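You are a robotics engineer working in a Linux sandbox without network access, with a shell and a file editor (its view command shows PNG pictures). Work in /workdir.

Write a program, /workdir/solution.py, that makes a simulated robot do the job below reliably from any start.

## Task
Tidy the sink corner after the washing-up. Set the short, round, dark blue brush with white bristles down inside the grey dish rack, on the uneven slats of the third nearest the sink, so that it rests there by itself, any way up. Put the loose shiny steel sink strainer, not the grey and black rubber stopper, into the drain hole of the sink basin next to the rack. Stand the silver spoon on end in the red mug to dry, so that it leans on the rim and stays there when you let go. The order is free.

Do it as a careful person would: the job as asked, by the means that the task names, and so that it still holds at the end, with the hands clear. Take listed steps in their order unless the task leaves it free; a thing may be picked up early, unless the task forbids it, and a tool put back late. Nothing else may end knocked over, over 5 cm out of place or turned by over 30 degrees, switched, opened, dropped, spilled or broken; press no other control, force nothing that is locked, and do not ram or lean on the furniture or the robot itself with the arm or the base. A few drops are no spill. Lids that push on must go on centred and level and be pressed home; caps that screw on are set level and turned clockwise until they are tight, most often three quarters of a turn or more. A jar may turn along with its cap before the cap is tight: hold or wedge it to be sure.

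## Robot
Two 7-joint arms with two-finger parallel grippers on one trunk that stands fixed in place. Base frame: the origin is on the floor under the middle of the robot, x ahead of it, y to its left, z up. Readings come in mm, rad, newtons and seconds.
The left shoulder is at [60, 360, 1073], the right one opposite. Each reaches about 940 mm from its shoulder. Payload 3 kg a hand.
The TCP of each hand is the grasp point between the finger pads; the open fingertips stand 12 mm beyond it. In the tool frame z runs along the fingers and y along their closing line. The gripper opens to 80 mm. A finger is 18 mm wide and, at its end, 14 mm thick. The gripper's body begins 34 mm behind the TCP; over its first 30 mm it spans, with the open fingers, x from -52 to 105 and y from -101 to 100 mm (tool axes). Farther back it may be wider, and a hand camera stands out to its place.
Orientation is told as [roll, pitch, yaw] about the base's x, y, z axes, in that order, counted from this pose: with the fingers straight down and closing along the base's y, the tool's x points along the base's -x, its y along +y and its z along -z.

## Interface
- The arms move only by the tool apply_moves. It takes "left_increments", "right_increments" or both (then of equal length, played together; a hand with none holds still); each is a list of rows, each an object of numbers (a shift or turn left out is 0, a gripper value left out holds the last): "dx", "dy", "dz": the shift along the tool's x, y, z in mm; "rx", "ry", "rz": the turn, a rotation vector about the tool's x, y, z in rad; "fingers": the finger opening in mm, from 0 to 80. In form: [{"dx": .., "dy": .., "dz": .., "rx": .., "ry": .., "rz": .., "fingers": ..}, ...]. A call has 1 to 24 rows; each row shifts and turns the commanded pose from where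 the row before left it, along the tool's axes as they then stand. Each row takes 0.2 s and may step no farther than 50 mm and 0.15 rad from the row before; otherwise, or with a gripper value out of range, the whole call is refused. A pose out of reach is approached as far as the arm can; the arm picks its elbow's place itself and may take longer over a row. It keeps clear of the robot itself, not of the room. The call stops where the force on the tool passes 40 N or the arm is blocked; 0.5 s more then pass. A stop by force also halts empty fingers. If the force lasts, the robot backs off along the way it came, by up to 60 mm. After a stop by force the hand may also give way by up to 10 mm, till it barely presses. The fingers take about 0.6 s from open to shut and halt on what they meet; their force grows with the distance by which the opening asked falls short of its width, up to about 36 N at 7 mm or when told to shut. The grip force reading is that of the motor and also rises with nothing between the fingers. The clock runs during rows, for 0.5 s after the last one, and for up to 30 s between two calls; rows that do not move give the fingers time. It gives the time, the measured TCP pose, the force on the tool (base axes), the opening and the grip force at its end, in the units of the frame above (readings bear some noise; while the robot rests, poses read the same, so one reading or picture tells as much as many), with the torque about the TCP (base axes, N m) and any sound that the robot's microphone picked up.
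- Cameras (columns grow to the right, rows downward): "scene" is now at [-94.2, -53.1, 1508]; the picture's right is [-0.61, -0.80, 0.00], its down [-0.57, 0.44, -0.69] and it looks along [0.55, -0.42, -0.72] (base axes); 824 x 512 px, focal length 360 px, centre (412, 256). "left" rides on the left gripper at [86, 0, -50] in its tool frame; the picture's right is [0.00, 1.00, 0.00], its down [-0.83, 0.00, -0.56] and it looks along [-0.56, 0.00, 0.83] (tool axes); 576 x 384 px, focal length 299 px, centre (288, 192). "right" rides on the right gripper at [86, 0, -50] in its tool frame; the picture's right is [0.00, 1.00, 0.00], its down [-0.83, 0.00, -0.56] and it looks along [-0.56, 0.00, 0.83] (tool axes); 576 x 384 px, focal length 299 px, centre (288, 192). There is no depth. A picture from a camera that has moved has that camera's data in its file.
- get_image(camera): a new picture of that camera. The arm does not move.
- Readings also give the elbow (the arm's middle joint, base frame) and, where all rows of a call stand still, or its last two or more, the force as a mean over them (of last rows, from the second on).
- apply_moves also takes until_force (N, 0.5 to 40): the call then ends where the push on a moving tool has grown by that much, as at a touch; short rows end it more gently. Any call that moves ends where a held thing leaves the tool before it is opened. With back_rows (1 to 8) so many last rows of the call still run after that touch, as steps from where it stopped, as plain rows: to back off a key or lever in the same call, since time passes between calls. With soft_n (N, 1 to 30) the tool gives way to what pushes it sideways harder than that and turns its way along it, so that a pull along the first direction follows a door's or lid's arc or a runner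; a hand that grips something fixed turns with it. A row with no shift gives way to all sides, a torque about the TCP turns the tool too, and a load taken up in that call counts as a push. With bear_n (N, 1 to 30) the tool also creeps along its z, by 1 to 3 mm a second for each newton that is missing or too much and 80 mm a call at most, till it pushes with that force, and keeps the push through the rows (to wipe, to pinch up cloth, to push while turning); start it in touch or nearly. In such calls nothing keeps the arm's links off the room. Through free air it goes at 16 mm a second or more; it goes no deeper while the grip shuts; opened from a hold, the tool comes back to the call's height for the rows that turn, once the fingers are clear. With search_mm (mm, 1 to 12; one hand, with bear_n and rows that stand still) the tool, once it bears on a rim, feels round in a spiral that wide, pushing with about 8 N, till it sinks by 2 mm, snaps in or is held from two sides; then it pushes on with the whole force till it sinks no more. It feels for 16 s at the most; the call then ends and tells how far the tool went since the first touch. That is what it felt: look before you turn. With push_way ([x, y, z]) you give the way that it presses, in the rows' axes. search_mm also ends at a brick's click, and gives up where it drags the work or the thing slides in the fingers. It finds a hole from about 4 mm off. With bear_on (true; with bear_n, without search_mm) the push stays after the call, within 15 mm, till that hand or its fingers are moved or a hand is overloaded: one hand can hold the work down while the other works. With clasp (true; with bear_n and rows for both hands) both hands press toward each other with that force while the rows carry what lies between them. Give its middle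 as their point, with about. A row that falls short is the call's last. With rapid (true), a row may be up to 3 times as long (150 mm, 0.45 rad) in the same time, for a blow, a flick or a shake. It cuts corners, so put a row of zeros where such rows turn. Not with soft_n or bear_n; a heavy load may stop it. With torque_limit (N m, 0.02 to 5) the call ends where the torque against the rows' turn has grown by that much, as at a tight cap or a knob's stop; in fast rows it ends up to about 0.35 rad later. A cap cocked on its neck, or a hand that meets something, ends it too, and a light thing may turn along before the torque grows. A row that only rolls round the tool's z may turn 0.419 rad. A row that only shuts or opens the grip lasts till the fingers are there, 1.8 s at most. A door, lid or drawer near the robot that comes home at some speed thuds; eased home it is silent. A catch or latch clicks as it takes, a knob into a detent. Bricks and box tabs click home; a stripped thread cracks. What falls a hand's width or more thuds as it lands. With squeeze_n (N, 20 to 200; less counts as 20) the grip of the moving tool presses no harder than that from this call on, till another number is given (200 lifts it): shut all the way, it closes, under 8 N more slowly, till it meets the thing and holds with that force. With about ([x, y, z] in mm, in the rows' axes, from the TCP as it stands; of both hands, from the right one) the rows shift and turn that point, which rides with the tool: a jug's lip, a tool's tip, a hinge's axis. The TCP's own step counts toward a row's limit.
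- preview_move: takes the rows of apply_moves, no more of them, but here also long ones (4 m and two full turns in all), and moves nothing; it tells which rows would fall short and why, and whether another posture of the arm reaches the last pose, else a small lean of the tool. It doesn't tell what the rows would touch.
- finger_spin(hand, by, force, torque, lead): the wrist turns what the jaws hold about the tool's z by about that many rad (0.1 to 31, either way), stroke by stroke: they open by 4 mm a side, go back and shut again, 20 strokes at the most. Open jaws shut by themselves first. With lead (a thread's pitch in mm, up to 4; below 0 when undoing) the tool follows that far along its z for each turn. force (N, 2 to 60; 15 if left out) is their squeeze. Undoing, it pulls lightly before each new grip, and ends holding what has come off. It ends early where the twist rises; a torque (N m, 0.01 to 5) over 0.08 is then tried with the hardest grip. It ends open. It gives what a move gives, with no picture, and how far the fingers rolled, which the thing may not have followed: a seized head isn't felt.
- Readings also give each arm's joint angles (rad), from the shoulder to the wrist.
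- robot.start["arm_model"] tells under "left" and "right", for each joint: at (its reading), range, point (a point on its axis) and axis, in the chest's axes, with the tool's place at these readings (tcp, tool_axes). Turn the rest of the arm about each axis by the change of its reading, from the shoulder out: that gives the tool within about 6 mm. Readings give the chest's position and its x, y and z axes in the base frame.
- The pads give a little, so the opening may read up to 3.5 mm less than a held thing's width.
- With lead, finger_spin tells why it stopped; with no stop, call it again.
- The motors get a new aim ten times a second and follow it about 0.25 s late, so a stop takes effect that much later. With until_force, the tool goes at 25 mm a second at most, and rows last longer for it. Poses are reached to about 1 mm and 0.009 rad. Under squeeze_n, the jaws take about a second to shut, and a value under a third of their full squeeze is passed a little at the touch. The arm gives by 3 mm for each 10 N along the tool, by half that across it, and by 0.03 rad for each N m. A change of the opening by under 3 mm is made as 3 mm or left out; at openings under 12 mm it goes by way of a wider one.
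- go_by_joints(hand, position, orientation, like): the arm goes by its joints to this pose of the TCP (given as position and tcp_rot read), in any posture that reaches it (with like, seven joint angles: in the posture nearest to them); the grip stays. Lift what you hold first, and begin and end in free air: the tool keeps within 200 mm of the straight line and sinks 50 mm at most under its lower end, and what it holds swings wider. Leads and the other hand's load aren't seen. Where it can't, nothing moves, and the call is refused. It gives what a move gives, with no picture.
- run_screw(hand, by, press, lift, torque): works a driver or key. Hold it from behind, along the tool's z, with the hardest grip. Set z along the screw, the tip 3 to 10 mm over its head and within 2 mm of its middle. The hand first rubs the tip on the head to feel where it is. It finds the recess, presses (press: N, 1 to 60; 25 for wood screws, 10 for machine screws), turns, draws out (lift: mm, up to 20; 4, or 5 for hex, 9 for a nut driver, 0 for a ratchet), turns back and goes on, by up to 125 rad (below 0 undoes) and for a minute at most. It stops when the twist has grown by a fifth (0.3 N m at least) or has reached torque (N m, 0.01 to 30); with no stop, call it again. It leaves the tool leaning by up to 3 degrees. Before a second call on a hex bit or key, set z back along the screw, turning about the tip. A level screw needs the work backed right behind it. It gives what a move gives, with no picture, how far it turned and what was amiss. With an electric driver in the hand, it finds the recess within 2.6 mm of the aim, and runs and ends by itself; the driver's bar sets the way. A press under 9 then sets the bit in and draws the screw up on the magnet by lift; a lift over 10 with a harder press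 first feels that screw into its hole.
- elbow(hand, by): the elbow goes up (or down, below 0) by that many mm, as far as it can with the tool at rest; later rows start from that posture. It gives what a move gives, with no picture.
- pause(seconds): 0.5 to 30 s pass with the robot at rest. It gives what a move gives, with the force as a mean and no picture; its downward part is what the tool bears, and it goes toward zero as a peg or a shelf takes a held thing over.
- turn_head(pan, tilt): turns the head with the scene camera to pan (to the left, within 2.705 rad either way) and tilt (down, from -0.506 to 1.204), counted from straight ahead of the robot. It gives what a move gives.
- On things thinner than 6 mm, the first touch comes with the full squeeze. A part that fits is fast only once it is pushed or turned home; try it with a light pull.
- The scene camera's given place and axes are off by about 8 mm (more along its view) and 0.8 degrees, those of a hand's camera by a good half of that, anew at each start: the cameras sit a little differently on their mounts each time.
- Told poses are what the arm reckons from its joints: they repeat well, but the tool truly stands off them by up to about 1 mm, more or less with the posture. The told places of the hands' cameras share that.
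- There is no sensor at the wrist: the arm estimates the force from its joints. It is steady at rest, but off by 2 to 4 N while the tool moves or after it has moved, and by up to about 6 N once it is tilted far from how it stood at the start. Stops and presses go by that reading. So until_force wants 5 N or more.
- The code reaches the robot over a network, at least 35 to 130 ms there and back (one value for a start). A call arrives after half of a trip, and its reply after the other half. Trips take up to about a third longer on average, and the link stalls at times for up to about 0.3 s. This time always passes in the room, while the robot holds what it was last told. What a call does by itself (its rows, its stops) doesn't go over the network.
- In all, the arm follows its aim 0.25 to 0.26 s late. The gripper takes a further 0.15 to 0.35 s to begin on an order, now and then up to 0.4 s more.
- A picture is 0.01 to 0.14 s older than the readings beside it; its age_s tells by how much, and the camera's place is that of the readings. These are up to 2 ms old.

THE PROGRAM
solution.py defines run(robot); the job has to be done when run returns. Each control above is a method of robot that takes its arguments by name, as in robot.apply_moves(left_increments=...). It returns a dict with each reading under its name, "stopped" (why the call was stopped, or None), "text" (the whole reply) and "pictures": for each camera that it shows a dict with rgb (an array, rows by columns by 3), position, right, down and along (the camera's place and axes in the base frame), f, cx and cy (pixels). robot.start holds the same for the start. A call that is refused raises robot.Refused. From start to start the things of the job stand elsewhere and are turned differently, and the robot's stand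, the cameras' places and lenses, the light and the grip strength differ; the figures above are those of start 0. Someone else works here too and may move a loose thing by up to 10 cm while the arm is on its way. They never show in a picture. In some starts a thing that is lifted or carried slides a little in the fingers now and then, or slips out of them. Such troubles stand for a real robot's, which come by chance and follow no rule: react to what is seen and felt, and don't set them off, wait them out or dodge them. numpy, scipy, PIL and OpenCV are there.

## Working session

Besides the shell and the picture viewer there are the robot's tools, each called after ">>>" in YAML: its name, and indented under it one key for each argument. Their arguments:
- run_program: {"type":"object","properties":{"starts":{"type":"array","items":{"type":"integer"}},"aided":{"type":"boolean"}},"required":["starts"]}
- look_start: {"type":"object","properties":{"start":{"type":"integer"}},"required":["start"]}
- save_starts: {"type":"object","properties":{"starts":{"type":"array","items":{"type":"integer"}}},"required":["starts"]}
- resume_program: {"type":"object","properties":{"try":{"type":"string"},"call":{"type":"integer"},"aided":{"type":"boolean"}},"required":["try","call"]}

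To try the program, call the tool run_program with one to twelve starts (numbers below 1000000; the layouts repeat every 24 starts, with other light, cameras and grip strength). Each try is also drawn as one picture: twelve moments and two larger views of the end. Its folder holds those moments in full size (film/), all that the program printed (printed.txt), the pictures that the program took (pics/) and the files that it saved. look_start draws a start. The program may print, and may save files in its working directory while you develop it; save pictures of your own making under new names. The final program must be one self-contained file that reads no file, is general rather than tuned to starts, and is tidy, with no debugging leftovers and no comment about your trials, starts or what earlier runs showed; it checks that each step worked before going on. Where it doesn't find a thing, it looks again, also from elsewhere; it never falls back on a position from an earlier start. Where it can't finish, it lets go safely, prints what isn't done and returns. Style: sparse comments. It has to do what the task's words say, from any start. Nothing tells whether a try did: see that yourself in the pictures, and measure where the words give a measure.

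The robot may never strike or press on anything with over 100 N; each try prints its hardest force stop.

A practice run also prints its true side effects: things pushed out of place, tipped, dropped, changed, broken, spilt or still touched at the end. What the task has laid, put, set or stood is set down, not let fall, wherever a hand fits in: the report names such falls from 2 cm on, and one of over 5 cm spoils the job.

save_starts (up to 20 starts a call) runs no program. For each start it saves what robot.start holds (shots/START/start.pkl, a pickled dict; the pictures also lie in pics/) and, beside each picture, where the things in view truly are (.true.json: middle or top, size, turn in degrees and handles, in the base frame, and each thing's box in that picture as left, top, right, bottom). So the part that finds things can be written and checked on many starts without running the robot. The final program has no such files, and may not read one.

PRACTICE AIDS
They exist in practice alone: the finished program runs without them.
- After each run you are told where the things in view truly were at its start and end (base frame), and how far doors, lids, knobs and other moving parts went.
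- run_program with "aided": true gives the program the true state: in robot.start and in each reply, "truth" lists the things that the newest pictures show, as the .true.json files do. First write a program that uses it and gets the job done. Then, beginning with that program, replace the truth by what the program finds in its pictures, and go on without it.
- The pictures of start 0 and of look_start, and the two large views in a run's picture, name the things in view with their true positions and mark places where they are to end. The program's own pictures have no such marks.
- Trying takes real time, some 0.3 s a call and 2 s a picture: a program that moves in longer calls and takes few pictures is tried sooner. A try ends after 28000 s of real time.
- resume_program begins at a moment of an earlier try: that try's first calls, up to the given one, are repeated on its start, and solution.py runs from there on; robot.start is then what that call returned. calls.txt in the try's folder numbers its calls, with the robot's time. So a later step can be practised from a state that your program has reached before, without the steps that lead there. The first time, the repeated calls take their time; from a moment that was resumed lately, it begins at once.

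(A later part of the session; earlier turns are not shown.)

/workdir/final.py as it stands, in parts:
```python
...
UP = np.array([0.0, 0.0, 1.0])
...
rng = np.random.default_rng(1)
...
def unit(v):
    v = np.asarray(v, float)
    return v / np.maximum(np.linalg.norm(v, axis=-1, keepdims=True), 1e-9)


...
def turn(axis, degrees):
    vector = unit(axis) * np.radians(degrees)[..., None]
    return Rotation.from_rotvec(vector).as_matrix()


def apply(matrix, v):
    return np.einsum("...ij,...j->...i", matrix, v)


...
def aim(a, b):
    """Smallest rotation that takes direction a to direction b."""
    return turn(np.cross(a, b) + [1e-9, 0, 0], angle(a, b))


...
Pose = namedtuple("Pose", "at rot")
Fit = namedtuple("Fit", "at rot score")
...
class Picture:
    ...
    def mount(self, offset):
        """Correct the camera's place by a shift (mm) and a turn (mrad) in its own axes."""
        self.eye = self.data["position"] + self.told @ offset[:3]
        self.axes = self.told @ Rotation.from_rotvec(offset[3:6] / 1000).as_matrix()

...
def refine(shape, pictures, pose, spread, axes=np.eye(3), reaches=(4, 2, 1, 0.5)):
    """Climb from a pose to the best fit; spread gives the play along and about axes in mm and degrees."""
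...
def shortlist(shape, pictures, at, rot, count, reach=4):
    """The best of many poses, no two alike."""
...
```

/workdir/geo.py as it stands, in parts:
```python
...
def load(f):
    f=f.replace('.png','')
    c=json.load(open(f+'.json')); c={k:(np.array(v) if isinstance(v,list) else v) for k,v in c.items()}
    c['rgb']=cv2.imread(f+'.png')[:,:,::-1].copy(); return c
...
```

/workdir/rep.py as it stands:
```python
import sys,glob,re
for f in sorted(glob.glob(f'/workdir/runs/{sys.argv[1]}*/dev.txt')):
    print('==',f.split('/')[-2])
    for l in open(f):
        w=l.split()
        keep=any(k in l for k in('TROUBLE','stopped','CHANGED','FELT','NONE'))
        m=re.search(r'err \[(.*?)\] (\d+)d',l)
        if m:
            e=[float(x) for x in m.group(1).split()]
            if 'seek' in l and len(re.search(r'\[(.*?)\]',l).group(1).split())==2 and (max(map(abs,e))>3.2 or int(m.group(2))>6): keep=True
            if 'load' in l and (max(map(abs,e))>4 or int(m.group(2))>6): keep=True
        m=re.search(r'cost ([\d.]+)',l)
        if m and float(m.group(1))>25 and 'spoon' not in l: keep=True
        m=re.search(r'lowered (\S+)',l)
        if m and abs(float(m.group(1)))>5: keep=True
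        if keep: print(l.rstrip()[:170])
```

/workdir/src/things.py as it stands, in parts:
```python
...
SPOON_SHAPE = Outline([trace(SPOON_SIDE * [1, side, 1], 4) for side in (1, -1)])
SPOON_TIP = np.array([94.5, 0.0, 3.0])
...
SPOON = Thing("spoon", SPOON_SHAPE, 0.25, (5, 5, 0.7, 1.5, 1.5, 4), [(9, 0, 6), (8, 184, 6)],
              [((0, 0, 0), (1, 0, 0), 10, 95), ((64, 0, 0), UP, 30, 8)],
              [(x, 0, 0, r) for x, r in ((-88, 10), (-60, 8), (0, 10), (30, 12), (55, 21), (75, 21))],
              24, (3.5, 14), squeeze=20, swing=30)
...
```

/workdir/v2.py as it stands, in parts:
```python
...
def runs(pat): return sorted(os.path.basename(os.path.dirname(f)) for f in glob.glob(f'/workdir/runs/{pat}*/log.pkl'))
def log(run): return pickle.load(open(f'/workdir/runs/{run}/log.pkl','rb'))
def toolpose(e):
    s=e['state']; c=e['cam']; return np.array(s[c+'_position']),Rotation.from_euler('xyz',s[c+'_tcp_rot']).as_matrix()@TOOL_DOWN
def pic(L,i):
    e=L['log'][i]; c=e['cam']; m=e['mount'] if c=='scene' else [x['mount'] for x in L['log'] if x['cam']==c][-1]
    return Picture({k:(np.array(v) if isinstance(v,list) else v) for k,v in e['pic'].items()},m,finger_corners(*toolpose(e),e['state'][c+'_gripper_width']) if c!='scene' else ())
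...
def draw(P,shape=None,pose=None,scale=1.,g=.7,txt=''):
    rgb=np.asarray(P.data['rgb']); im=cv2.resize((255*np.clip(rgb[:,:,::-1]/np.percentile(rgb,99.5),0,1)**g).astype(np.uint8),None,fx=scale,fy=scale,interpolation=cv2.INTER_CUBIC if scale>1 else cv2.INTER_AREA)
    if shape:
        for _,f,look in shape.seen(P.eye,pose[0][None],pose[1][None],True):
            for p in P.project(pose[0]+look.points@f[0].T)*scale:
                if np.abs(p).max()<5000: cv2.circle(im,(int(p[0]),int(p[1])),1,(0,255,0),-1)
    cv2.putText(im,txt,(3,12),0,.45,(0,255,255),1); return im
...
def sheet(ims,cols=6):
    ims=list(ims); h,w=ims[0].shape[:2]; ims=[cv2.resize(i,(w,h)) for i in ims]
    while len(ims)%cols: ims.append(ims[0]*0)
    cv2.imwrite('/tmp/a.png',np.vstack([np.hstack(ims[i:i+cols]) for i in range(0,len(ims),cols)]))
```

```bash
cd /workdir && python rep.py 018 | grep -v "^$" | cut -c1-150; echo; sed -n '/mount left/,$p' runs/018_start52/dev.txt | cut -c1-150; sed -n '/mount left/,$p' runs/018_start48/dev.txt | cut -c1-150
```

```text
== 018_start48
241   load 40 CHANGED [33.2  0.  20. ] w 9.7 err [-1.6 -8.   1.1] 16d
246   load 42  [33.2  0.  20. ] w 9.7 err [-0.  -7.9 -0.9] 15d
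265 seek spoon [44, 45] [-171.  401.  996.] tilt 115.0 0.22 err [ -1.7  -0.  -10.1] 7d 0.6s
270 seek spoon [46, 47] [-169.  394.  996.] tilt 112.0 0.18 err [ -0.3  -7.3 -10.1] 4d 0.7s
278 seek spoon [48, 49] [-167.  386. 1000.] tilt 130.0 0.22 err [  2.3 -14.9  -6.2] 23d 1.1s
== 018_start50
243   load 43 CHANGED [25.5  0.  33.9] w 9.1 err [ 6.1  2.3 -7.1] 3d
246   load 45  [25.5  0.  33.9] w 9.1 err [ 4.7  1.7 -7.5] 2d
254   lowered -11.1 w 9.0
== 018_start51
211   spoon_grasp r NONE
211   spoon_grasp l NONE
222 TROUBLE confirm the spoon is not where it was
275   lowered -10.3 w 9.6
== 018_start52
95   strainer_grasp r [-74.6  54.5   0.    0.3] gap 8.5 cost 45.6
111   load 22 CHANGED [29.3 -0.  13.4] w 14.5 err [ 1.6 -0.8  0.3] 4d
215 TROUBLE confirm the spoon is not where it was
263   load 51 CHANGED [26.5  0.  30.4] w 8.9 err [-0.6  4.6 -8.3] 12d
267   load 52  [26.5  0.  30.4] w 8.9 err [ 3.  -0.3 -7.6] 12d
276 TROUBLE check_grip the spoon has slipped out of the fingers
287 seek spoon [54, 55] [-231.  331.  992.] tilt 50.0 0.21 err [ 7.4 22.3 -2.1] 30d 0.5s
291 seek spoon [56, 57] [-233.  332.  992.] tilt 50.0 0.21 err [ 6.  23.1 -2.3] 30d 0.5s
295 seek spoon [58, 59] [-26. 510. 949.] tilt 177.0 0.18 err [213.2 200.7 -44.5] 89d 0.9s
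300 seek spoon [60, 61] [-224.    4.  923.] tilt 1.0 0.17 err [  14.8 -305.6  -71.4] 78d 0.8s
306 seek spoon [62, 63] [-121.  811.  919.] tilt 1.0 0.33 err [118.2 501.4 -74.9] 78d 1.1s
310 seek spoon [64, 65] [-94. 710. 918.] tilt 171.0 0.25 err [145.3 401.3 -76.3] 109d 0.6s
316 seek spoon [66, 67] [-27. 722. 919.] tilt 0.0 0.22 err [212.3 412.6 -74.8] 101d 0.5s
321 seek spoon [68, 69] [-22. 795. 919.] tilt 1.0 0.33 err [216.8 486.  -74.8] 77d 0.6s
327 seek spoon [70, 71] [ 45. 719. 918.] tilt 175.0 0.2 err [283.6 409.7 -76.1] 107d 0.5s
335 seek spoon [72, 73] [-97. 571. 918.] tilt 176.0 0.27 err [142.2 262.2 -76.1] 103d 1.0s
342 seek spoon [74, 75] [  0. 513. 950.] tilt 1.0 0.15 err [239.3 203.7 -44.1] 97d 0.6s
348 seek spoon [76, 77] [ 24. 557. 950.] tilt 175.0 0.19 err [262.6 247.5 -43.9] 128d 0.6s
356 seek spoon [78, 79] [  46. -127.  766.] tilt 1.0 0.15 err [ 285.3 -435.6 -228.2] 120d 1.1s
364 seek spoon [80, 81] [ 49. 712. 917.] tilt 173.0 0.17 err [288.  403.1 -77.1] 110d 0.8s
372 seek spoon [82, 83] [ 289. -104.  936.] tilt 174.0 0.15 err [ 527.8 -412.9  -57.6] 115d 0.9s
380 seek spoon [84, 85] [-20. 498. 950.] tilt 2.0 0.13 err [218.8 188.4 -44. ] 70d 0.6s
385 seek spoon [86, 87] [-22. 463. 950.] tilt 1.0 0.15 err [216.5 153.6 -43.6] 69d 0.7s
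390 seek spoon [88, 89] [-92. 810. 917.] tilt 177.0 0.21 err [147.1 500.8 -77.5] 58d 1.1s
395 seek spoon [90, 91] [-200.  753.  917.] tilt 173.0 0.26 err [ 38.6 444.3 -77.4] 109d 0.5s
399 seek spoon [92, 93] [-200.  717.  917.] tilt 175.0 0.25 err [ 38.6 408.2 -76.5] 107d 0.6s
412   spoon_grasp r NONE
412   spoon_grasp r NONE
438 seek spoon [99, 100] [-210.  817.  918.] tilt 1.0 0.2 err [ 28.8 508.4 -76.1] 75d 0.6s
443 seek spoon [101, 102] [-288.  599.  917.] tilt 177.0 0.21 err [-49.1 289.8 -76.7] 103d 0.6s
448 seek spoon [103, 104] [-134.  777.  918.] tilt 1.0 0.25 err [104.9 468.2 -76.4] 76d 1.1s
453 seek spoon [105, 106] [-32. 805. 918.] tilt 1.0 0.27 err [206.9 496.4 -76. ] 76d 0.6s
457 seek spoon [107, 108] [-102.  748.  918.] tilt 1.0 0.21 err [137.  439.3 -75.7] 121d 0.6s
461 seek spoon [109, 110] [ 34. 720. 919.] tilt 2.0 0.2 err [272.4 411.2 -75.1] 100d 0.6s
465 seek spoon [111, 112] [176. 602. 949.] tilt 174.0 0.23 err [415.1 293.1 -44.7] 65d 0.9s
470 seek spoon [113, 114] [198. 536. 950.] tilt 1.0 0.21 err [436.7 226.9 -43.9] 56d 0.4s
475 seek spoon [115, 116] [210. 530. 948.] tilt 170.0 0.15 err [449.2 221.3 -45.9] 132d 0.4s
480 seek spoon [117, 118] [ 24. 245. 922.] tilt 176.0 0.17 err [262.8 -64.  -71.8] 61d 1.1s
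485 seek spoon [119, 120] [ -9. 309. 948.] tilt 177.0 0.21 err [230.1  -0.6 -46.5] 61d 0.9s
494 seek spoon [121, 122] [ 47. 414. 949.] tilt 2.0 0.27 err [286.  104.5 -44.7] 126d 0.6s
500 seek spoon [123, 124] [ -9. 336. 948.] tilt 173.0 0.18 err [229.5  27.3 -46.4] 64d 0.5s
504 seek spoon [125, 126] [  2. 309. 947.] tilt 170.0 0.28 err [241.3  -0.5 -47.1] 66d 0.5s
510 seek spoon [127, 128] [ 58. 362. 950.] tilt 4.0 0.22 err [297.3  52.5 -44.2] 122d 0.6s
516 seek spoon [129, 130] [-171.  131.  765.] tilt 175.0 0.14 err [  67.4 -178.  -228.8] 85d 0.9s
522 seek spoon [131, 132] [  50. -125.  766.] tilt 1.0 0.14 err [ 289.2 -434.6 -228.3] 119d 1.1s
532 seek spoon [133, 134] [336. -27. 918.] tilt 177.0 0.2 err [ 574.9 -335.8  -75.7] 110d 1.1s
== 018_start62
97   strainer_grasp r [-70.9  59.2   0.2  -0.2] gap 9.1 cost 37.2
122   load 23 CHANGED [30.6 -0.  13.8] w 14.6 err [2.6 2.5 0.4] 0d
162 stopped apply_moves stopped in row 6 (right hand): the held thing left the tool; the commanded pose is now the measured one
162 TROUBLE move stopped in row 6 (right hand): the held thing left the tool; the commanded pose is now the measured one
165 TROUBLE check_grip the strainer has slipped out of the fingers
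180 seek strainer [29, 30] [ -2.  10. 764.] tilt 5.0 0.18 err [-0.7  4.7 11.6] 39d 0.7s
286   load 49 CHANGED [-19.    0.   28.3] w 9.2 err [ 0.3  2.8 -2.6] 1d
291   load 50 CHANGED [-31.6   0.   18.1] w 9.0 err [-14.4   4.4   4.4] 10d
295   load 52 CHANGED [-25.2   0.   32. ] w 9.0 err [-2.6  1.3 -4.9] 1d
299   load 54  [-25.2   0.   32. ] w 9.0 err [-2.4  0.9 -4.6] 1d
307   lowered -14.9 w 9.0

207 mount left 3 [-4.4 -0.  -5.   4.2 -8.  -5.9]
213   confirm 40 0.4 1.6
215   confirm 41 0.02 1.0
215 TROUBLE confirm the spoon is not where it was
222 seek spoon [42, 43] [-224.  489.  918.] tilt 3.0 0.29 err [ 0.4  0.4 -1. ] 3d 0.6s
228 seek spoon [44, 45] [-226.  489.  918.] tilt 3.0 0.26 err [-0.7  0.  -1. ] 1d 0.5s
233 seek mug [46, 47] [-255.  322.  956.] tilt 0.0 0.48 err [-1.1 -1.2 -1.2] 2d 0.4s
240   head 48 [-1.6 -2.   0.5] 0.8
240   spoon_grasp r [-30.1  25.2   0.7] gap 7.9 cost 1.9 
240   spoon_set_down r [-36.3   1.2  22. ] gap 21.7 cost 0.9 
240   spoon_grasp r [-30.3  25.1   0.6] gap 7.7 cost 2.0 
240   spoon_set_down r [-2.2 -0.5 22. ] gap 22.1 cost 1.0 
240   spoon_grasp l [-30.1  25.3   0.8] gap 7.8 cost 2.5 
240   spoon_set_down l [42.7 -1.9 22. ] gap 22.1 cost 0.8 
240   spoon_grasp l [-29.9  25.4   0.7] gap 7.9 cost 1.4 
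240   spoon_set_down l [-134.3    0.8   22. ] gap 21.6 cost 1.0 
250   confirm 49 0.33 1.0
252   confirm 50 0.41 0.8
263   load 51 CHANGED [26.5  0.  30.4] w 8.9 err [-0.6  4.6 -8.3] 12d
263   spoon_set_down l [-33.1   0.8  22. ] gap 27.3 cost 0.5 
267   load 52  [26.5  0.  30.4] w 8.9 err [ 3.  -0.3 -7.6] 12d
267   head 53 [-0.5  0.2  0.4] 0.8
276 TROUBLE check_grip the spoon has slipped out of the fingers
287 seek spoon [54, 55] [-231.  331.  992.] tilt 50.0 0.21 err [ 7.4 22.3 -2.1] 30d 0.5s
291 seek spoon [56, 57] [-233.  332.  992.] tilt 50.0 0.21 err [ 6.  23.1 -2.3] 30d 0.5s
295 seek spoon [58, 59] [-26. 510. 949.] tilt 177.0 0.18 err [213.2 200.7 -44.5] 89d 0.9s
300 seek spoon [60, 61] [-224.    4.  923.] tilt 1.0 0.17 err [  14.8 -305.6  -71.4] 78d 0.8s
306 seek spoon [62, 63] [-121.  811.  919.] tilt 1.0 0.33 err [118.2 501.4 -74.9] 78d 1.1s
310 seek spoon [64, 65] [-94. 710. 918.] tilt 171.0 0.25 err [145.3 401.3 -76.3] 109d 0.6s
316 seek spoon [66, 67] [-27. 722. 919.] tilt 0.0 0.22 err [212.3 412.6 -74.8] 101d 0.5s
321 seek spoon [68, 69] [-22. 795. 919.] tilt 1.0 0.33 err [216.8 486.  -74.8] 77d 0.6s
327 seek spoon [70, 71] [ 45. 719. 918.] tilt 175.0 0.2 err [283.6 409.7 -76.1] 107d 0.5s
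335 seek spoon [72, 73] [-97. 571. 918.] tilt 176.0 0.27 err [142.2 262.2 -76.1] 103d 1.0s
342 seek spoon [74, 75] [  0. 513. 950.] tilt 1.0 0.15 err [239.3 203.7 -44.1] 97d 0.6s
348 seek spoon [76, 77] [ 24. 557. 950.] tilt 175.0 0.19 err [262.6 247.5 -43.9] 128d 0.6s
356 seek spoon [78, 79] [  46. -127.  766.] tilt 1.0 0.15 err [ 285.3 -435.6 -228.2] 120d 1.1s
364 seek spoon [80, 81] [ 49. 712. 917.] tilt 173.0 0.17 err [288.  403.1 -77.1] 110d 0.8s
372 seek spoon [82, 83] [ 289. -104.  936.] tilt 174.0 0.15 err [ 527.8 -412.9  -57.6] 115d 0.9s
380 seek spoon [84, 85] [-20. 498. 950.] tilt 2.0 0.13 err [218.8 188.4 -44. ] 70d 0.6s
385 seek spoon [86, 87] [-22. 463. 950.] tilt 1.0 0.15 err [216.5 153.6 -43.6] 69d 0.7s
390 seek spoon [88, 89] [-92. 810. 917.] tilt 177.0 0.21 err [147.1 500.8 -77.5] 58d 1.1s
395 seek spoon [90, 91] [-200.  753.  917.] tilt 173.0 0.26 err [ 38.6 444.3 -77.4] 109d 0.5s
399 seek spoon [92, 93] [-200.  717.  917.] tilt 175.0 0.25 err [ 38.6 408.2 -76.5] 107d 0.6s
406 seek mug [94, 95] [-260.  324.  956.] tilt 0.0 0.54 err [ 0.4 -1.7 -1. ] 1d 0.4s
412   head 96 [-2.7 -1.7  0.2] 0.83
412   spoon_grasp r NONE 
412   spoon_grasp r NONE 
412   spoon_grasp l [-31.8  30.1  -0. ] gap 8.0 cost 0.8 
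412   spoon_set_down l [-159.4   -0.8   21.8] gap 18.7 cost 1.1 
412   spoon_grasp l [-31.9  31.9   0. ] gap 12.4 cost 0.7 
412   spoon_set_down l [65.7  0.4 22. ] gap 18.9 cost 1.2 
419   confirm 97 0.26 1.8
421   confirm 98 0.25 1.2
438 seek spoon [99, 100] [-210.  817.  918.] tilt 1.0 0.2 err [ 28.8 508.4 -76.1] 75d 0.6s
443 seek spoon [101, 102] [-288.  599.  917.] tilt 177.0 0.21 err [-49.1 289.8 -76.7] 103d 0.6s
448 seek spoon [103, 104] [-134.  777.  918.] tilt 1.0 0.25 err [104.9 468.2 -76.4] 76d 1.1s
453 seek spoon [105, 106] [-32. 805. 918.] tilt 1.0 0.27 err [206.9 496.4 -76. ] 76d 0.6s
457 seek spoon [107, 108] [-102.  748.  918.] tilt 1.0 0.21 err [137.  439.3 -75.7] 121d 0.6s
461 seek spoon [109, 110] [ 34. 720. 919.] tilt 2.0 0.2 err [272.4 411.2 -75.1] 100d 0.6s
465 seek spoon [111, 112] [176. 602. 949.] tilt 174.0 0.23 err [415.1 293.1 -44.7] 65d 0.9s
470 seek spoon [113, 114] [198. 536. 950.] tilt 1.0 0.21 err [436.7 226.9 -43.9] 56d 0.4s
475 seek spoon [115, 116] [210. 530. 948.] tilt 170.0 0.15 err [449.2 221.3 -45.9] 132d 0.4s
480 seek spoon [117, 118] [ 24. 245. 922.] tilt 176.0 0.17 err [262.8 -64.  -71.8] 61d 1.1s
485 seek spoon [119, 120] [ -9. 309. 948.] tilt 177.0 0.21 err [230.1  -0.6 -46.5] 61d 0.9s
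494 seek spoon [121, 122] [ 47. 414. 949.] tilt 2.0 0.27 err [286.  104.5 -44.7] 126d 0.6s
500 seek spoon [123, 124] [ -9. 336. 948.] tilt 173.0 0.18 err [229.5  27.3 -46.4] 64d 0.5s
504 seek spoon [125, 126] [  2. 309. 947.] tilt 170.0 0.28 err [241.3  -0.5 -47.1] 66d 0.5s
510 seek spoon [127, 128] [ 58. 362. 950.] tilt 4.0 0.22 err [297.3  52.5 -44.2] 122d 0.6s
516 seek spoon [129, 130] [-171.  131.  765.] tilt 175.0 0.14 err [  67.4 -178.  -228.8] 85d 0.9s
522 seek spoon [131, 132] [  50. -125.  766.] tilt 1.0 0.14 err [ 289.2 -434.6 -228.3] 119d 1.1s
532 seek spoon [133, 134] [336. -27. 918.] tilt 177.0 0.2 err [ 574.9 -335.8  -75.7] 110d 1.1s
542 end
```

```bash
cd /workdir && sed -n '/seek spoon \[3[0-9]/,$p' runs/018_start48/dev.txt | cut -c1-150; python - <<'E'
exec(open('/workdir/v2.py').read())
ims=[]
for run,ii in (('018_start48',(39,40,42,44,45,46)),('018_start52',(50,51,52,54,55,56))):
    L=log(run)
    for i in ii:
        e=L['log'][i]; P=pic(L,i); pose=None
        if e['load']: p,R=toolpose(e); pose=(p+R@e['load'][1][0],R@e['load'][1][1])
        ims.append(draw(P,SPOON_SHAPE if pose else None,pose,.85,txt=f'{run[9:]} {i}'))
sheet(ims,3)
E
```

```text
206 seek spoon [32, 33] [-177.  527.  918.] tilt 1.0 0.37 err [-0.2  0.3 -0.5] 2d 0.6s
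210 seek mug [34, 35] [-170.  363.  958.] tilt 0.0 0.48 err [-1.1  0.8  0.5] 2d 0.5s
216   head 36 [-7.8  4.3  0.3] 0.84
216   spoon_grasp r [-31.9  30.    0.1] gap 8.0 cost 1.2 
216   spoon_set_down r [-87.5   0.6  22. ] gap 22.4 cost 0.6 
216   spoon_grasp r [-32.   32.   -0.1] gap 12.4 cost 1.0 
216   spoon_set_down r [110.6   0.7  22. ] gap 22.8 cost 0.7 
216   spoon_grasp l [-32.3  30.1  -0.1] gap 7.9 cost 1.2 
216   spoon_set_down l [25.8 -2.2 22. ] gap 22.5 cost 1.2 
216   spoon_grasp l [-32.   32.    0.1] gap 12.4 cost 1.2 
216   spoon_set_down l [-3.4 -0.4 22. ] gap 22.7 cost 1.2 
224   confirm 37 0.29 0.3
226   confirm 38 0.38 0.2
236   load 39  [26.8  0.  25.9] w 9.7 err [ 0.5 -0.1 -1.1] 1d
236   spoon_set_down r [80.7  0.9 22. ] gap 23.1 cost 0.8 
241   load 40 CHANGED [33.2  0.  20. ] w 9.7 err [-1.6 -8.   1.1] 16d
241   head 41 [ 0.2 -0.2  0.5] 0.83
241   spoon_set_down r [89.7  0.6 22. ] gap 17.2 cost 0.2 
246   load 42  [33.2  0.  20. ] w 9.7 err [-0.  -7.9 -0.9] 15d
246   head 43 [ 0.  -0.1  0.4] 0.85
253   lowered 2.5 w 9.5
265 seek spoon [44, 45] [-171.  401.  996.] tilt 115.0 0.22 err [ -1.7  -0.  -10.1] 7d 0.6s
270 seek spoon [46, 47] [-169.  394.  996.] tilt 112.0 0.18 err [ -0.3  -7.3 -10.1] 4d 0.7s
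278 seek spoon [48, 49] [-167.  386. 1000.] tilt 130.0 0.22 err [  2.3 -14.9  -6.2] 23d 1.1s
282 seek spoon [50, 51] [-170.  400. 1004.] tilt 73.0 0.43 err [-1.6 -0.9 -1.7] 1d 0.6s
289 seek mug [52, 53] [-171.  362.  958.] tilt 0.0 0.47 err [-1.5  0.3  0.6] 2d 0.4s
295 end
```

View /tmp/a.png

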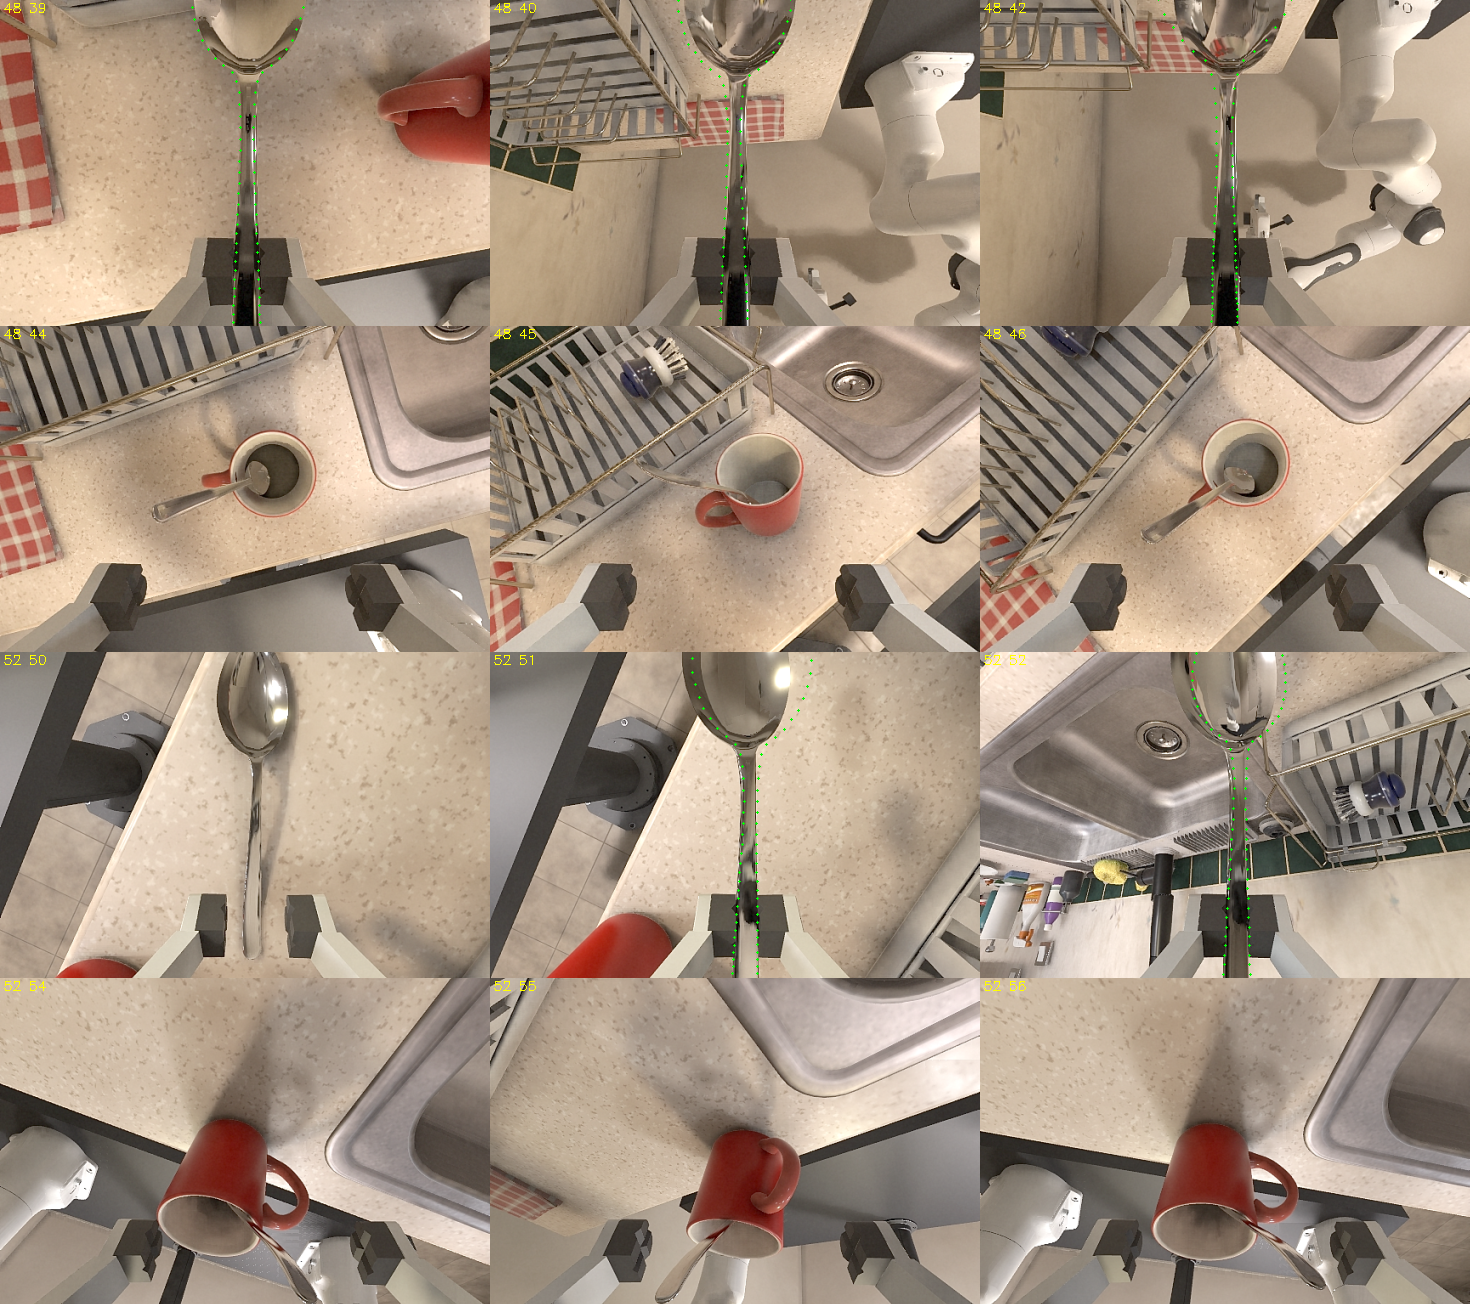

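```bash
cd /workdir && cat > t21.py <<'E'
exec(open('/workdir/v2.py').read())
# cases: (name, picture, p, R, true centre, true axis, prior)
cases=[]
for run in runs('01[4-8]'):
    L=log(run)
    if run<'017':
        f=f'/workdir/runs/{run}/mount.pkl'
        if not os.path.exists(f): continue
        m=pickle.load(open(f,'rb'))
        for e in L['log']: e['mount']=m[e['cam']] if m[e['cam']] is not None else np.zeros(6)
    last=None
    for i,e in enumerate(L['log']):
        if e['cam']=='scene' or 'spoon' not in e['known']: continue
        t=e['known']['spoon']; held=(e['load'] and e['load'][0]=='spoon') if run>='017' else e['tag'] in('lifted spoon','over spoon','low spoon')
        if not held: last=t if t['centre'][2]<925 else last; prior=None; continue
        p,R=toolpose(e); C=np.array(t['centre']); ax=unit(C-t['handles'][0])
        if prior is None:
            Rs=R.T@turn(UP,last['yaw'])@turn([1,0,0],180. if last['tilt']>150 else 0.); Rs=aim(Rs[:,0],Rs[:,0]*[1,0,1])@Rs
            # nominal grip: 8 mm ahead of the TCP, 30 behind the middle
            along=R.T@(C-p)@Rs[:,0]
            if run>='017':
                g=[x for x in L['log'][:i] if 'confirm' in x['tag']][-1]; pg=toolpose(g)[0]-50*UP
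            else: pg=toolpose([x for x in L['log'][:i] if x['tag']=='grip spoon'][-1])[0]
            prior=Pose(R.T@(np.array(last['centre'])-pg)*[1,0,1],Rs); bias=Rs.T@R.T@unit(np.array(last['centre'])-last['handles'][0])
        # true pose in the tool
        a=R.T@ax; Rt=aim(prior.rot@bias,a)@prior.rot
        cases.append((f'{run[9:]}/{i}',pic(L,i),p,R,Pose(R.T@(C-p),Rt),prior))
tip=lambda h:h.at+h.rot@SPOON_TIP
def swing(a,b): return np.degrees(np.arctan2(np.cross(a.rot[:,0],b.rot[:,0])[1],a.rot[:,0]@b.rot[:,0]))
if __name__=='__main__':
    ims=[]
    for n,P,p,R,T,h in cases:
        print(n,'B' if h.at[0]>0 else 'T','true change',T.at-h.at,swing(h,T).round(),'tip',np.linalg.norm(tip(T)-tip(h)).round(),end=' | ')
        f=refine(SPOON_SHAPE,[P],Pose(p+R@T.at,R@T.rot),np.array([1,1,1,1.5,1,1.5]),R,reaches=(1.2,.6,.4)); F=Pose(R.T@(f.at-p),R.T@f.rot)
        print('fit',F.at-T.at,swing(T,F).round(),round(f.score,2))
        ims.append(draw(P,SPOON_SHAPE,f,1,txt=n)[:,180:400])
    sheet(ims[:28],7)
E
python t21.py
```

```text
24/74 T true change [0.4 0.2 0.6] 0.0 tip 1.0 | fit [-2.9 -0.8  0. ] -0.0 0.31
24/76 T true change [ 0.3 -0.3  0.1] -3.0 tip 5.0 | fit [-2.1  1.2 -0.5] 2.0 0.38
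24/77 T true change [-0.3  0.5  0.7] -0.0 tip 2.0 | fit [-1.8  0.3 -1.1] -1.0 0.36
27/58 B true change [-0.3 -0.2  0.2] -0.0 tip 4.0 | fit [ 0.3  0.6 -0.7] -0.0 0.5
27/60 B true change [-0.2  0.5  0.7] -1.0 tip 3.0 | fit [ 0.6 -1.7 -1.4] 0.0 0.45
27/61 B true change [-0.2  0.4  1. ] -1.0 tip 4.0 | fit [ 1.  -1.6 -0.5] 2.0 0.46
28/58 B true change [ 0.1 -0.5 -0. ] 0.0 tip 5.0 | fit [-0.3 -0.3 -0.8] -1.0 0.56
28/60 B true change [-0.1 -0.3  0. ] 2.0 tip 6.0 | fit [-1.1 -0.   1.2] -1.0 0.43
28/61 B true change [ 0.5 -0.1  1.1] -0.0 tip 3.0 | fit [ 0.3 -0.4 -1.3] 1.0 0.52
31/68 B true change [0.5 0.2 0.4] -2.0 tip 4.0 | fit [ 0.4 -0.4 -1.8] 0.0 0.5
31/70 B true change [ 0.8 -0.4  1.2] -2.0 tip 6.0 | fit [ 1.  -0.3 -1.7] 0.0 0.44
31/71 B true change [ 0.6 -0.7  0.7] -1.0 tip 5.0 | fit [ 1.2  0.4 -0.1] 1.0 0.43
32/59 B true change [-0.3  0.  -0.6] 2.0 tip 4.0 | fit [0.8 0.  1. ] -1.0 0.46
32/61 B true change [-0.1  0.3 -1.1] 1.0 tip 3.0 | fit [1.2 0.7 1.2] 1.0 0.46
32/62 B true change [-0.1  0.3  0.1] 0.0 tip 0.0 | fit [-0.8  0.2  2.5] 0.0 0.43
35/78 B true change [-1.9 -0.4  2.3] -2.0 tip 7.0 | fit [ 0.  -0.1  1.9] 1.0 0.42
35/80 B true change [-2.   0.5  4.4] -6.0 tip 14.0 | fit [ 0.3 -0.7  0.5] 0.0 0.49
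35/81 B true change [-5.1 -0.2  0.2] 0.0 tip 5.0 | fit [ 1.3 -0.6  0.6] -2.0 0.42
38/58 T true change [-0.4  0.3  0. ] -2.0 tip 4.0 | fit [-1.6 -0.3  1.1] 3.0 0.43
38/60 T true change [-1.   1.1  1. ] 1.0 tip 3.0 | fit [-0.3  0.   0.7] 1.0 0.43
38/61 T true change [-0.8  1.   1. ] 0.0 tip 3.0 | fit [-0.7 -0.1 -0.9] -0.0 0.3
47/58 B true change [ 0.  -1.2 -0.1] 2.0 tip 6.0 | fit [1.  0.2 0.4] -0.0 0.47
47/60 B true change [-1.4 -1.   1.7] -2.0 tip 6.0 | fit [ 2.3  1.2 -0.2] 1.0 0.31
47/61 B true change [ 0.1 -0.4  0.4] -0.0 tip 0.0 | fit [0.9 0.8 1.4] 1.0 0.39
7/41 B true change [-0.4  0.1  0.4] -2.0 tip 4.0 | fit [ 2.7 -0.2 -2.2] 0.0 0.56
7/42 B true change [0.5 0.2 1.2] -3.0 tip 7.0 | fit [ 1.4  0.3 -0.3] 2.0 0.5
48/39 B true change [-0.2 -0.  -0.6] -2.0 tip 3.0 | fit [ 0.7 -0.6 -0.8] 1.0 0.42
48/40 B true change [ 0.1 -0.2  0.5] -2.0 tip 5.0 | fit [0.7 1.3 1.4] -0.0 0.47
48/42 B true change [0.6 0.1 0.5] -1.0 tip 1.0 | fit [0.7 0.4 1.4] 1.0 0.42
50/42 B true change [ 0.2  1.3 -0.3] -2.0 tip 3.0 | fit [ 0.8 -0.9 -1. ] 0.0 0.48
50/43 B true change [-1.2 -0.8  3.4] -6.0 tip 15.0 | fit [ 0.4 -0.5  0.1] 1.0 0.38
50/45 B true change [-1.7 -0.6  4. ] -9.0 tip 19.0 | fit [ 3.  -1.  -0.4] 1.0 0.33
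51/46 B true change [ 0.9 -0.3  0.9] 0.0 tip 1.0 | fit [1.  0.8 0.9] 0.0 0.51
51/47 B true change [1.1 0.3 1.2] -1.0 tip 5.0 | fit [ 0.6 -1.2  0.3] 1.0 0.42
52/51 B true change [-1.1 -1.6  0.4] -2.0 tip 8.0 | fit [ 0.6  0.9 -0.5] 2.0 0.39
52/52 B true change [-2.1 -1.2  1.7] -3.0 tip 10.0 | fit [2.9 0.4 1.8] 1.0 0.26
62/49 T true change [ 4.5 -0.2  3.6] 9.0 tip 20.0 | fit [-1.1 -0.8 -0.2] 0.0 0.41
62/50 T true change [6.4 0.6 5.7] 12.0 tip 28.0 | fit [-1.   1.2 -0.1] 0.0 0.16
62/52 T true change [7.3 0.5 6. ] 13.0 tip 31.0 | fit [-0.8 -1.3  0.7] 1.0 0.34
62/54 T true change [6.5 0.4 5.4] 10.0 tip 25.0 | fit [ 0.2  0.3 -0.1] -1.0 0.32
```

View /tmp/a.png

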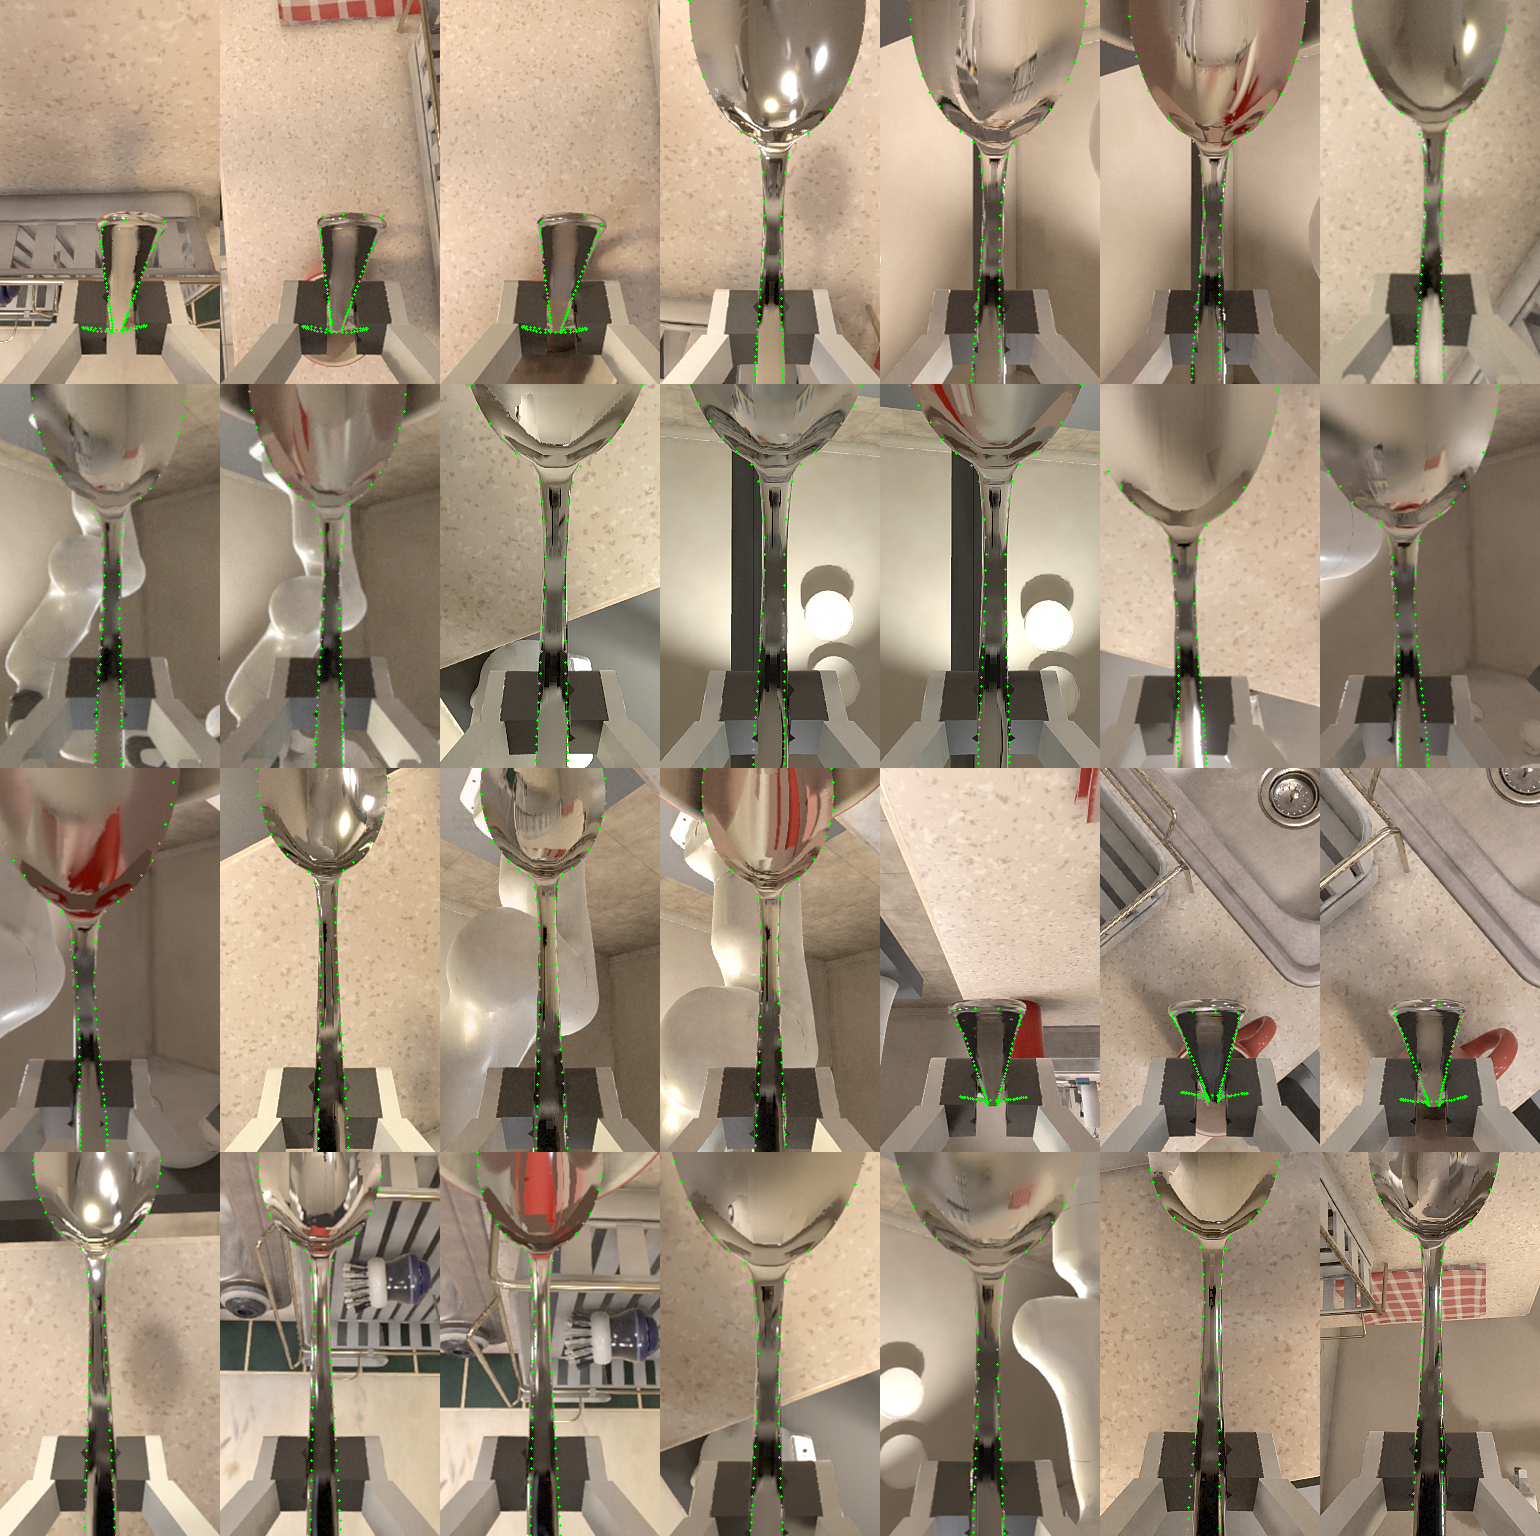

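```bash
cd /workdir && cat > t22.py <<'E'
__name__='x'
exec(open('/workdir/t21.py').read())
def est(th,P,p,R,h,pen,side,n):
    x=rng.normal(size=(n,6))*[4,side,4,side*1.3,th.swing/3,side*1.3]
    sw=Rotation.from_rotvec(x[:,3:],degrees=True).as_matrix()
    at,rot=p+(apply(sw,h.at)+x[:,:3])@R.T,R@sw@h.rot
    c=[Pose(p+R@h.at,R@h.rot)]+shortlist(th.shape,[P],at,rot,5,.8)
    fs=[refine(th.shape,[P],q,np.array([1,.7,1,1,1,1]),R,(1,.6,.4)) for q in c]
    F=[Fit(R.T@(f.at-p),R.T@f.rot,f.score) for f in fs]
    def cost(f):
        d=Rotation.from_matrix(f.rot@h.rot.T); s=f.at-d.apply(h.at)
        return pen*((s[[0,2]]**2).sum()/36+(np.degrees(d.as_rotvec()[1])/15)**2)
    return max(F,key=lambda f:f.score-cost(f))
for pen,side,n in ((.02,1,8000),(.04,1,8000),(.01,1,20000)):
    t=time.time(); o=[]
    for nme,P,p,R,T,h in cases:
        f=est(SPOON,P,p,R,h,pen,side,n); o.append(int(np.linalg.norm(tip(f)-tip(T))))
    print(pen,o,round((time.time()-t)/len(cases),2))
print([int(np.linalg.norm(tip(h)-tip(T))) for _,_,_,_,T,h in cases]); print(''.join('B' if c[-1].at[0]>0 else 'T' for c in cases))
E
python t22.py
```

```text
0.02 [12, 4, 3, 5, 4, 6, 3, 5, 3, 3, 25, 8, 8, 1, 2, 6, 1, 2, 5, 9, 10, 4, 6, 1, 4, 5, 4, 5, 3, 3, 13, 15, 3, 5, 27, 10, 6, 24, 5, 12] 0.13
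0.04 [12, 4, 3, 5, 3, 4, 3, 5, 3, 5, 6, 7, 3, 1, 3, 9, 0, 3, 5, 9, 1, 4, 6, 1, 8, 5, 3, 5, 3, 3, 13, 10, 2, 5, 22, 36, 5, 23, 5, 4] 0.04
0.01 [13, 8, 39, 5, 3, 4, 3, 5, 3, 5, 7, 5, 6, 1, 2, 4, 0, 4, 16, 10, 11, 4, 6, 1, 2, 5, 5, 8, 3, 3, 13, 10, 1, 19, 22, 7, 5, 32, 9, 20] 0.06
[0, 4, 2, 3, 3, 3, 5, 5, 2, 4, 5, 4, 4, 2, 0, 6, 14, 5, 3, 2, 3, 6, 6, 0, 4, 6, 3, 4, 1, 3, 14, 19, 1, 5, 8, 9, 20, 27, 30, 25]
TTTBBBBBBBBBBBBBBBTTTBBBBBBBBBBBBBBBTTTT
```

```bash
cd /workdir && cat >> t22.py <<'E'
ims=[]
for nme,P,p,R,T,h in cases:
    if nme in('52/51','52/52','50/43','50/45','62/50','24/74','38/61'):
        f=est(SPOON,P,p,R,h,.02,1,8000); g=refine(SPOON_SHAPE,[P],Pose(p+R@T.at,R@T.rot),np.array([1,1,1,1.5,1,1.5]),R,reaches=(1.2,.6,.4))
        ims.append(np.vstack([draw(P,SPOON_SHAPE,q,1.3,txt=f'{nme} {s:.2f}')[:,260:490] for q,s in (((p+R@f.at,R@f.rot),f.score),(g,g.score))]))
sheet(ims,7)
E
sed -i 's/^for pen,side,n in .*/for pen,side,n in ():/' t22.py; python t22.py >/dev/null
```

```text
(no output)
```

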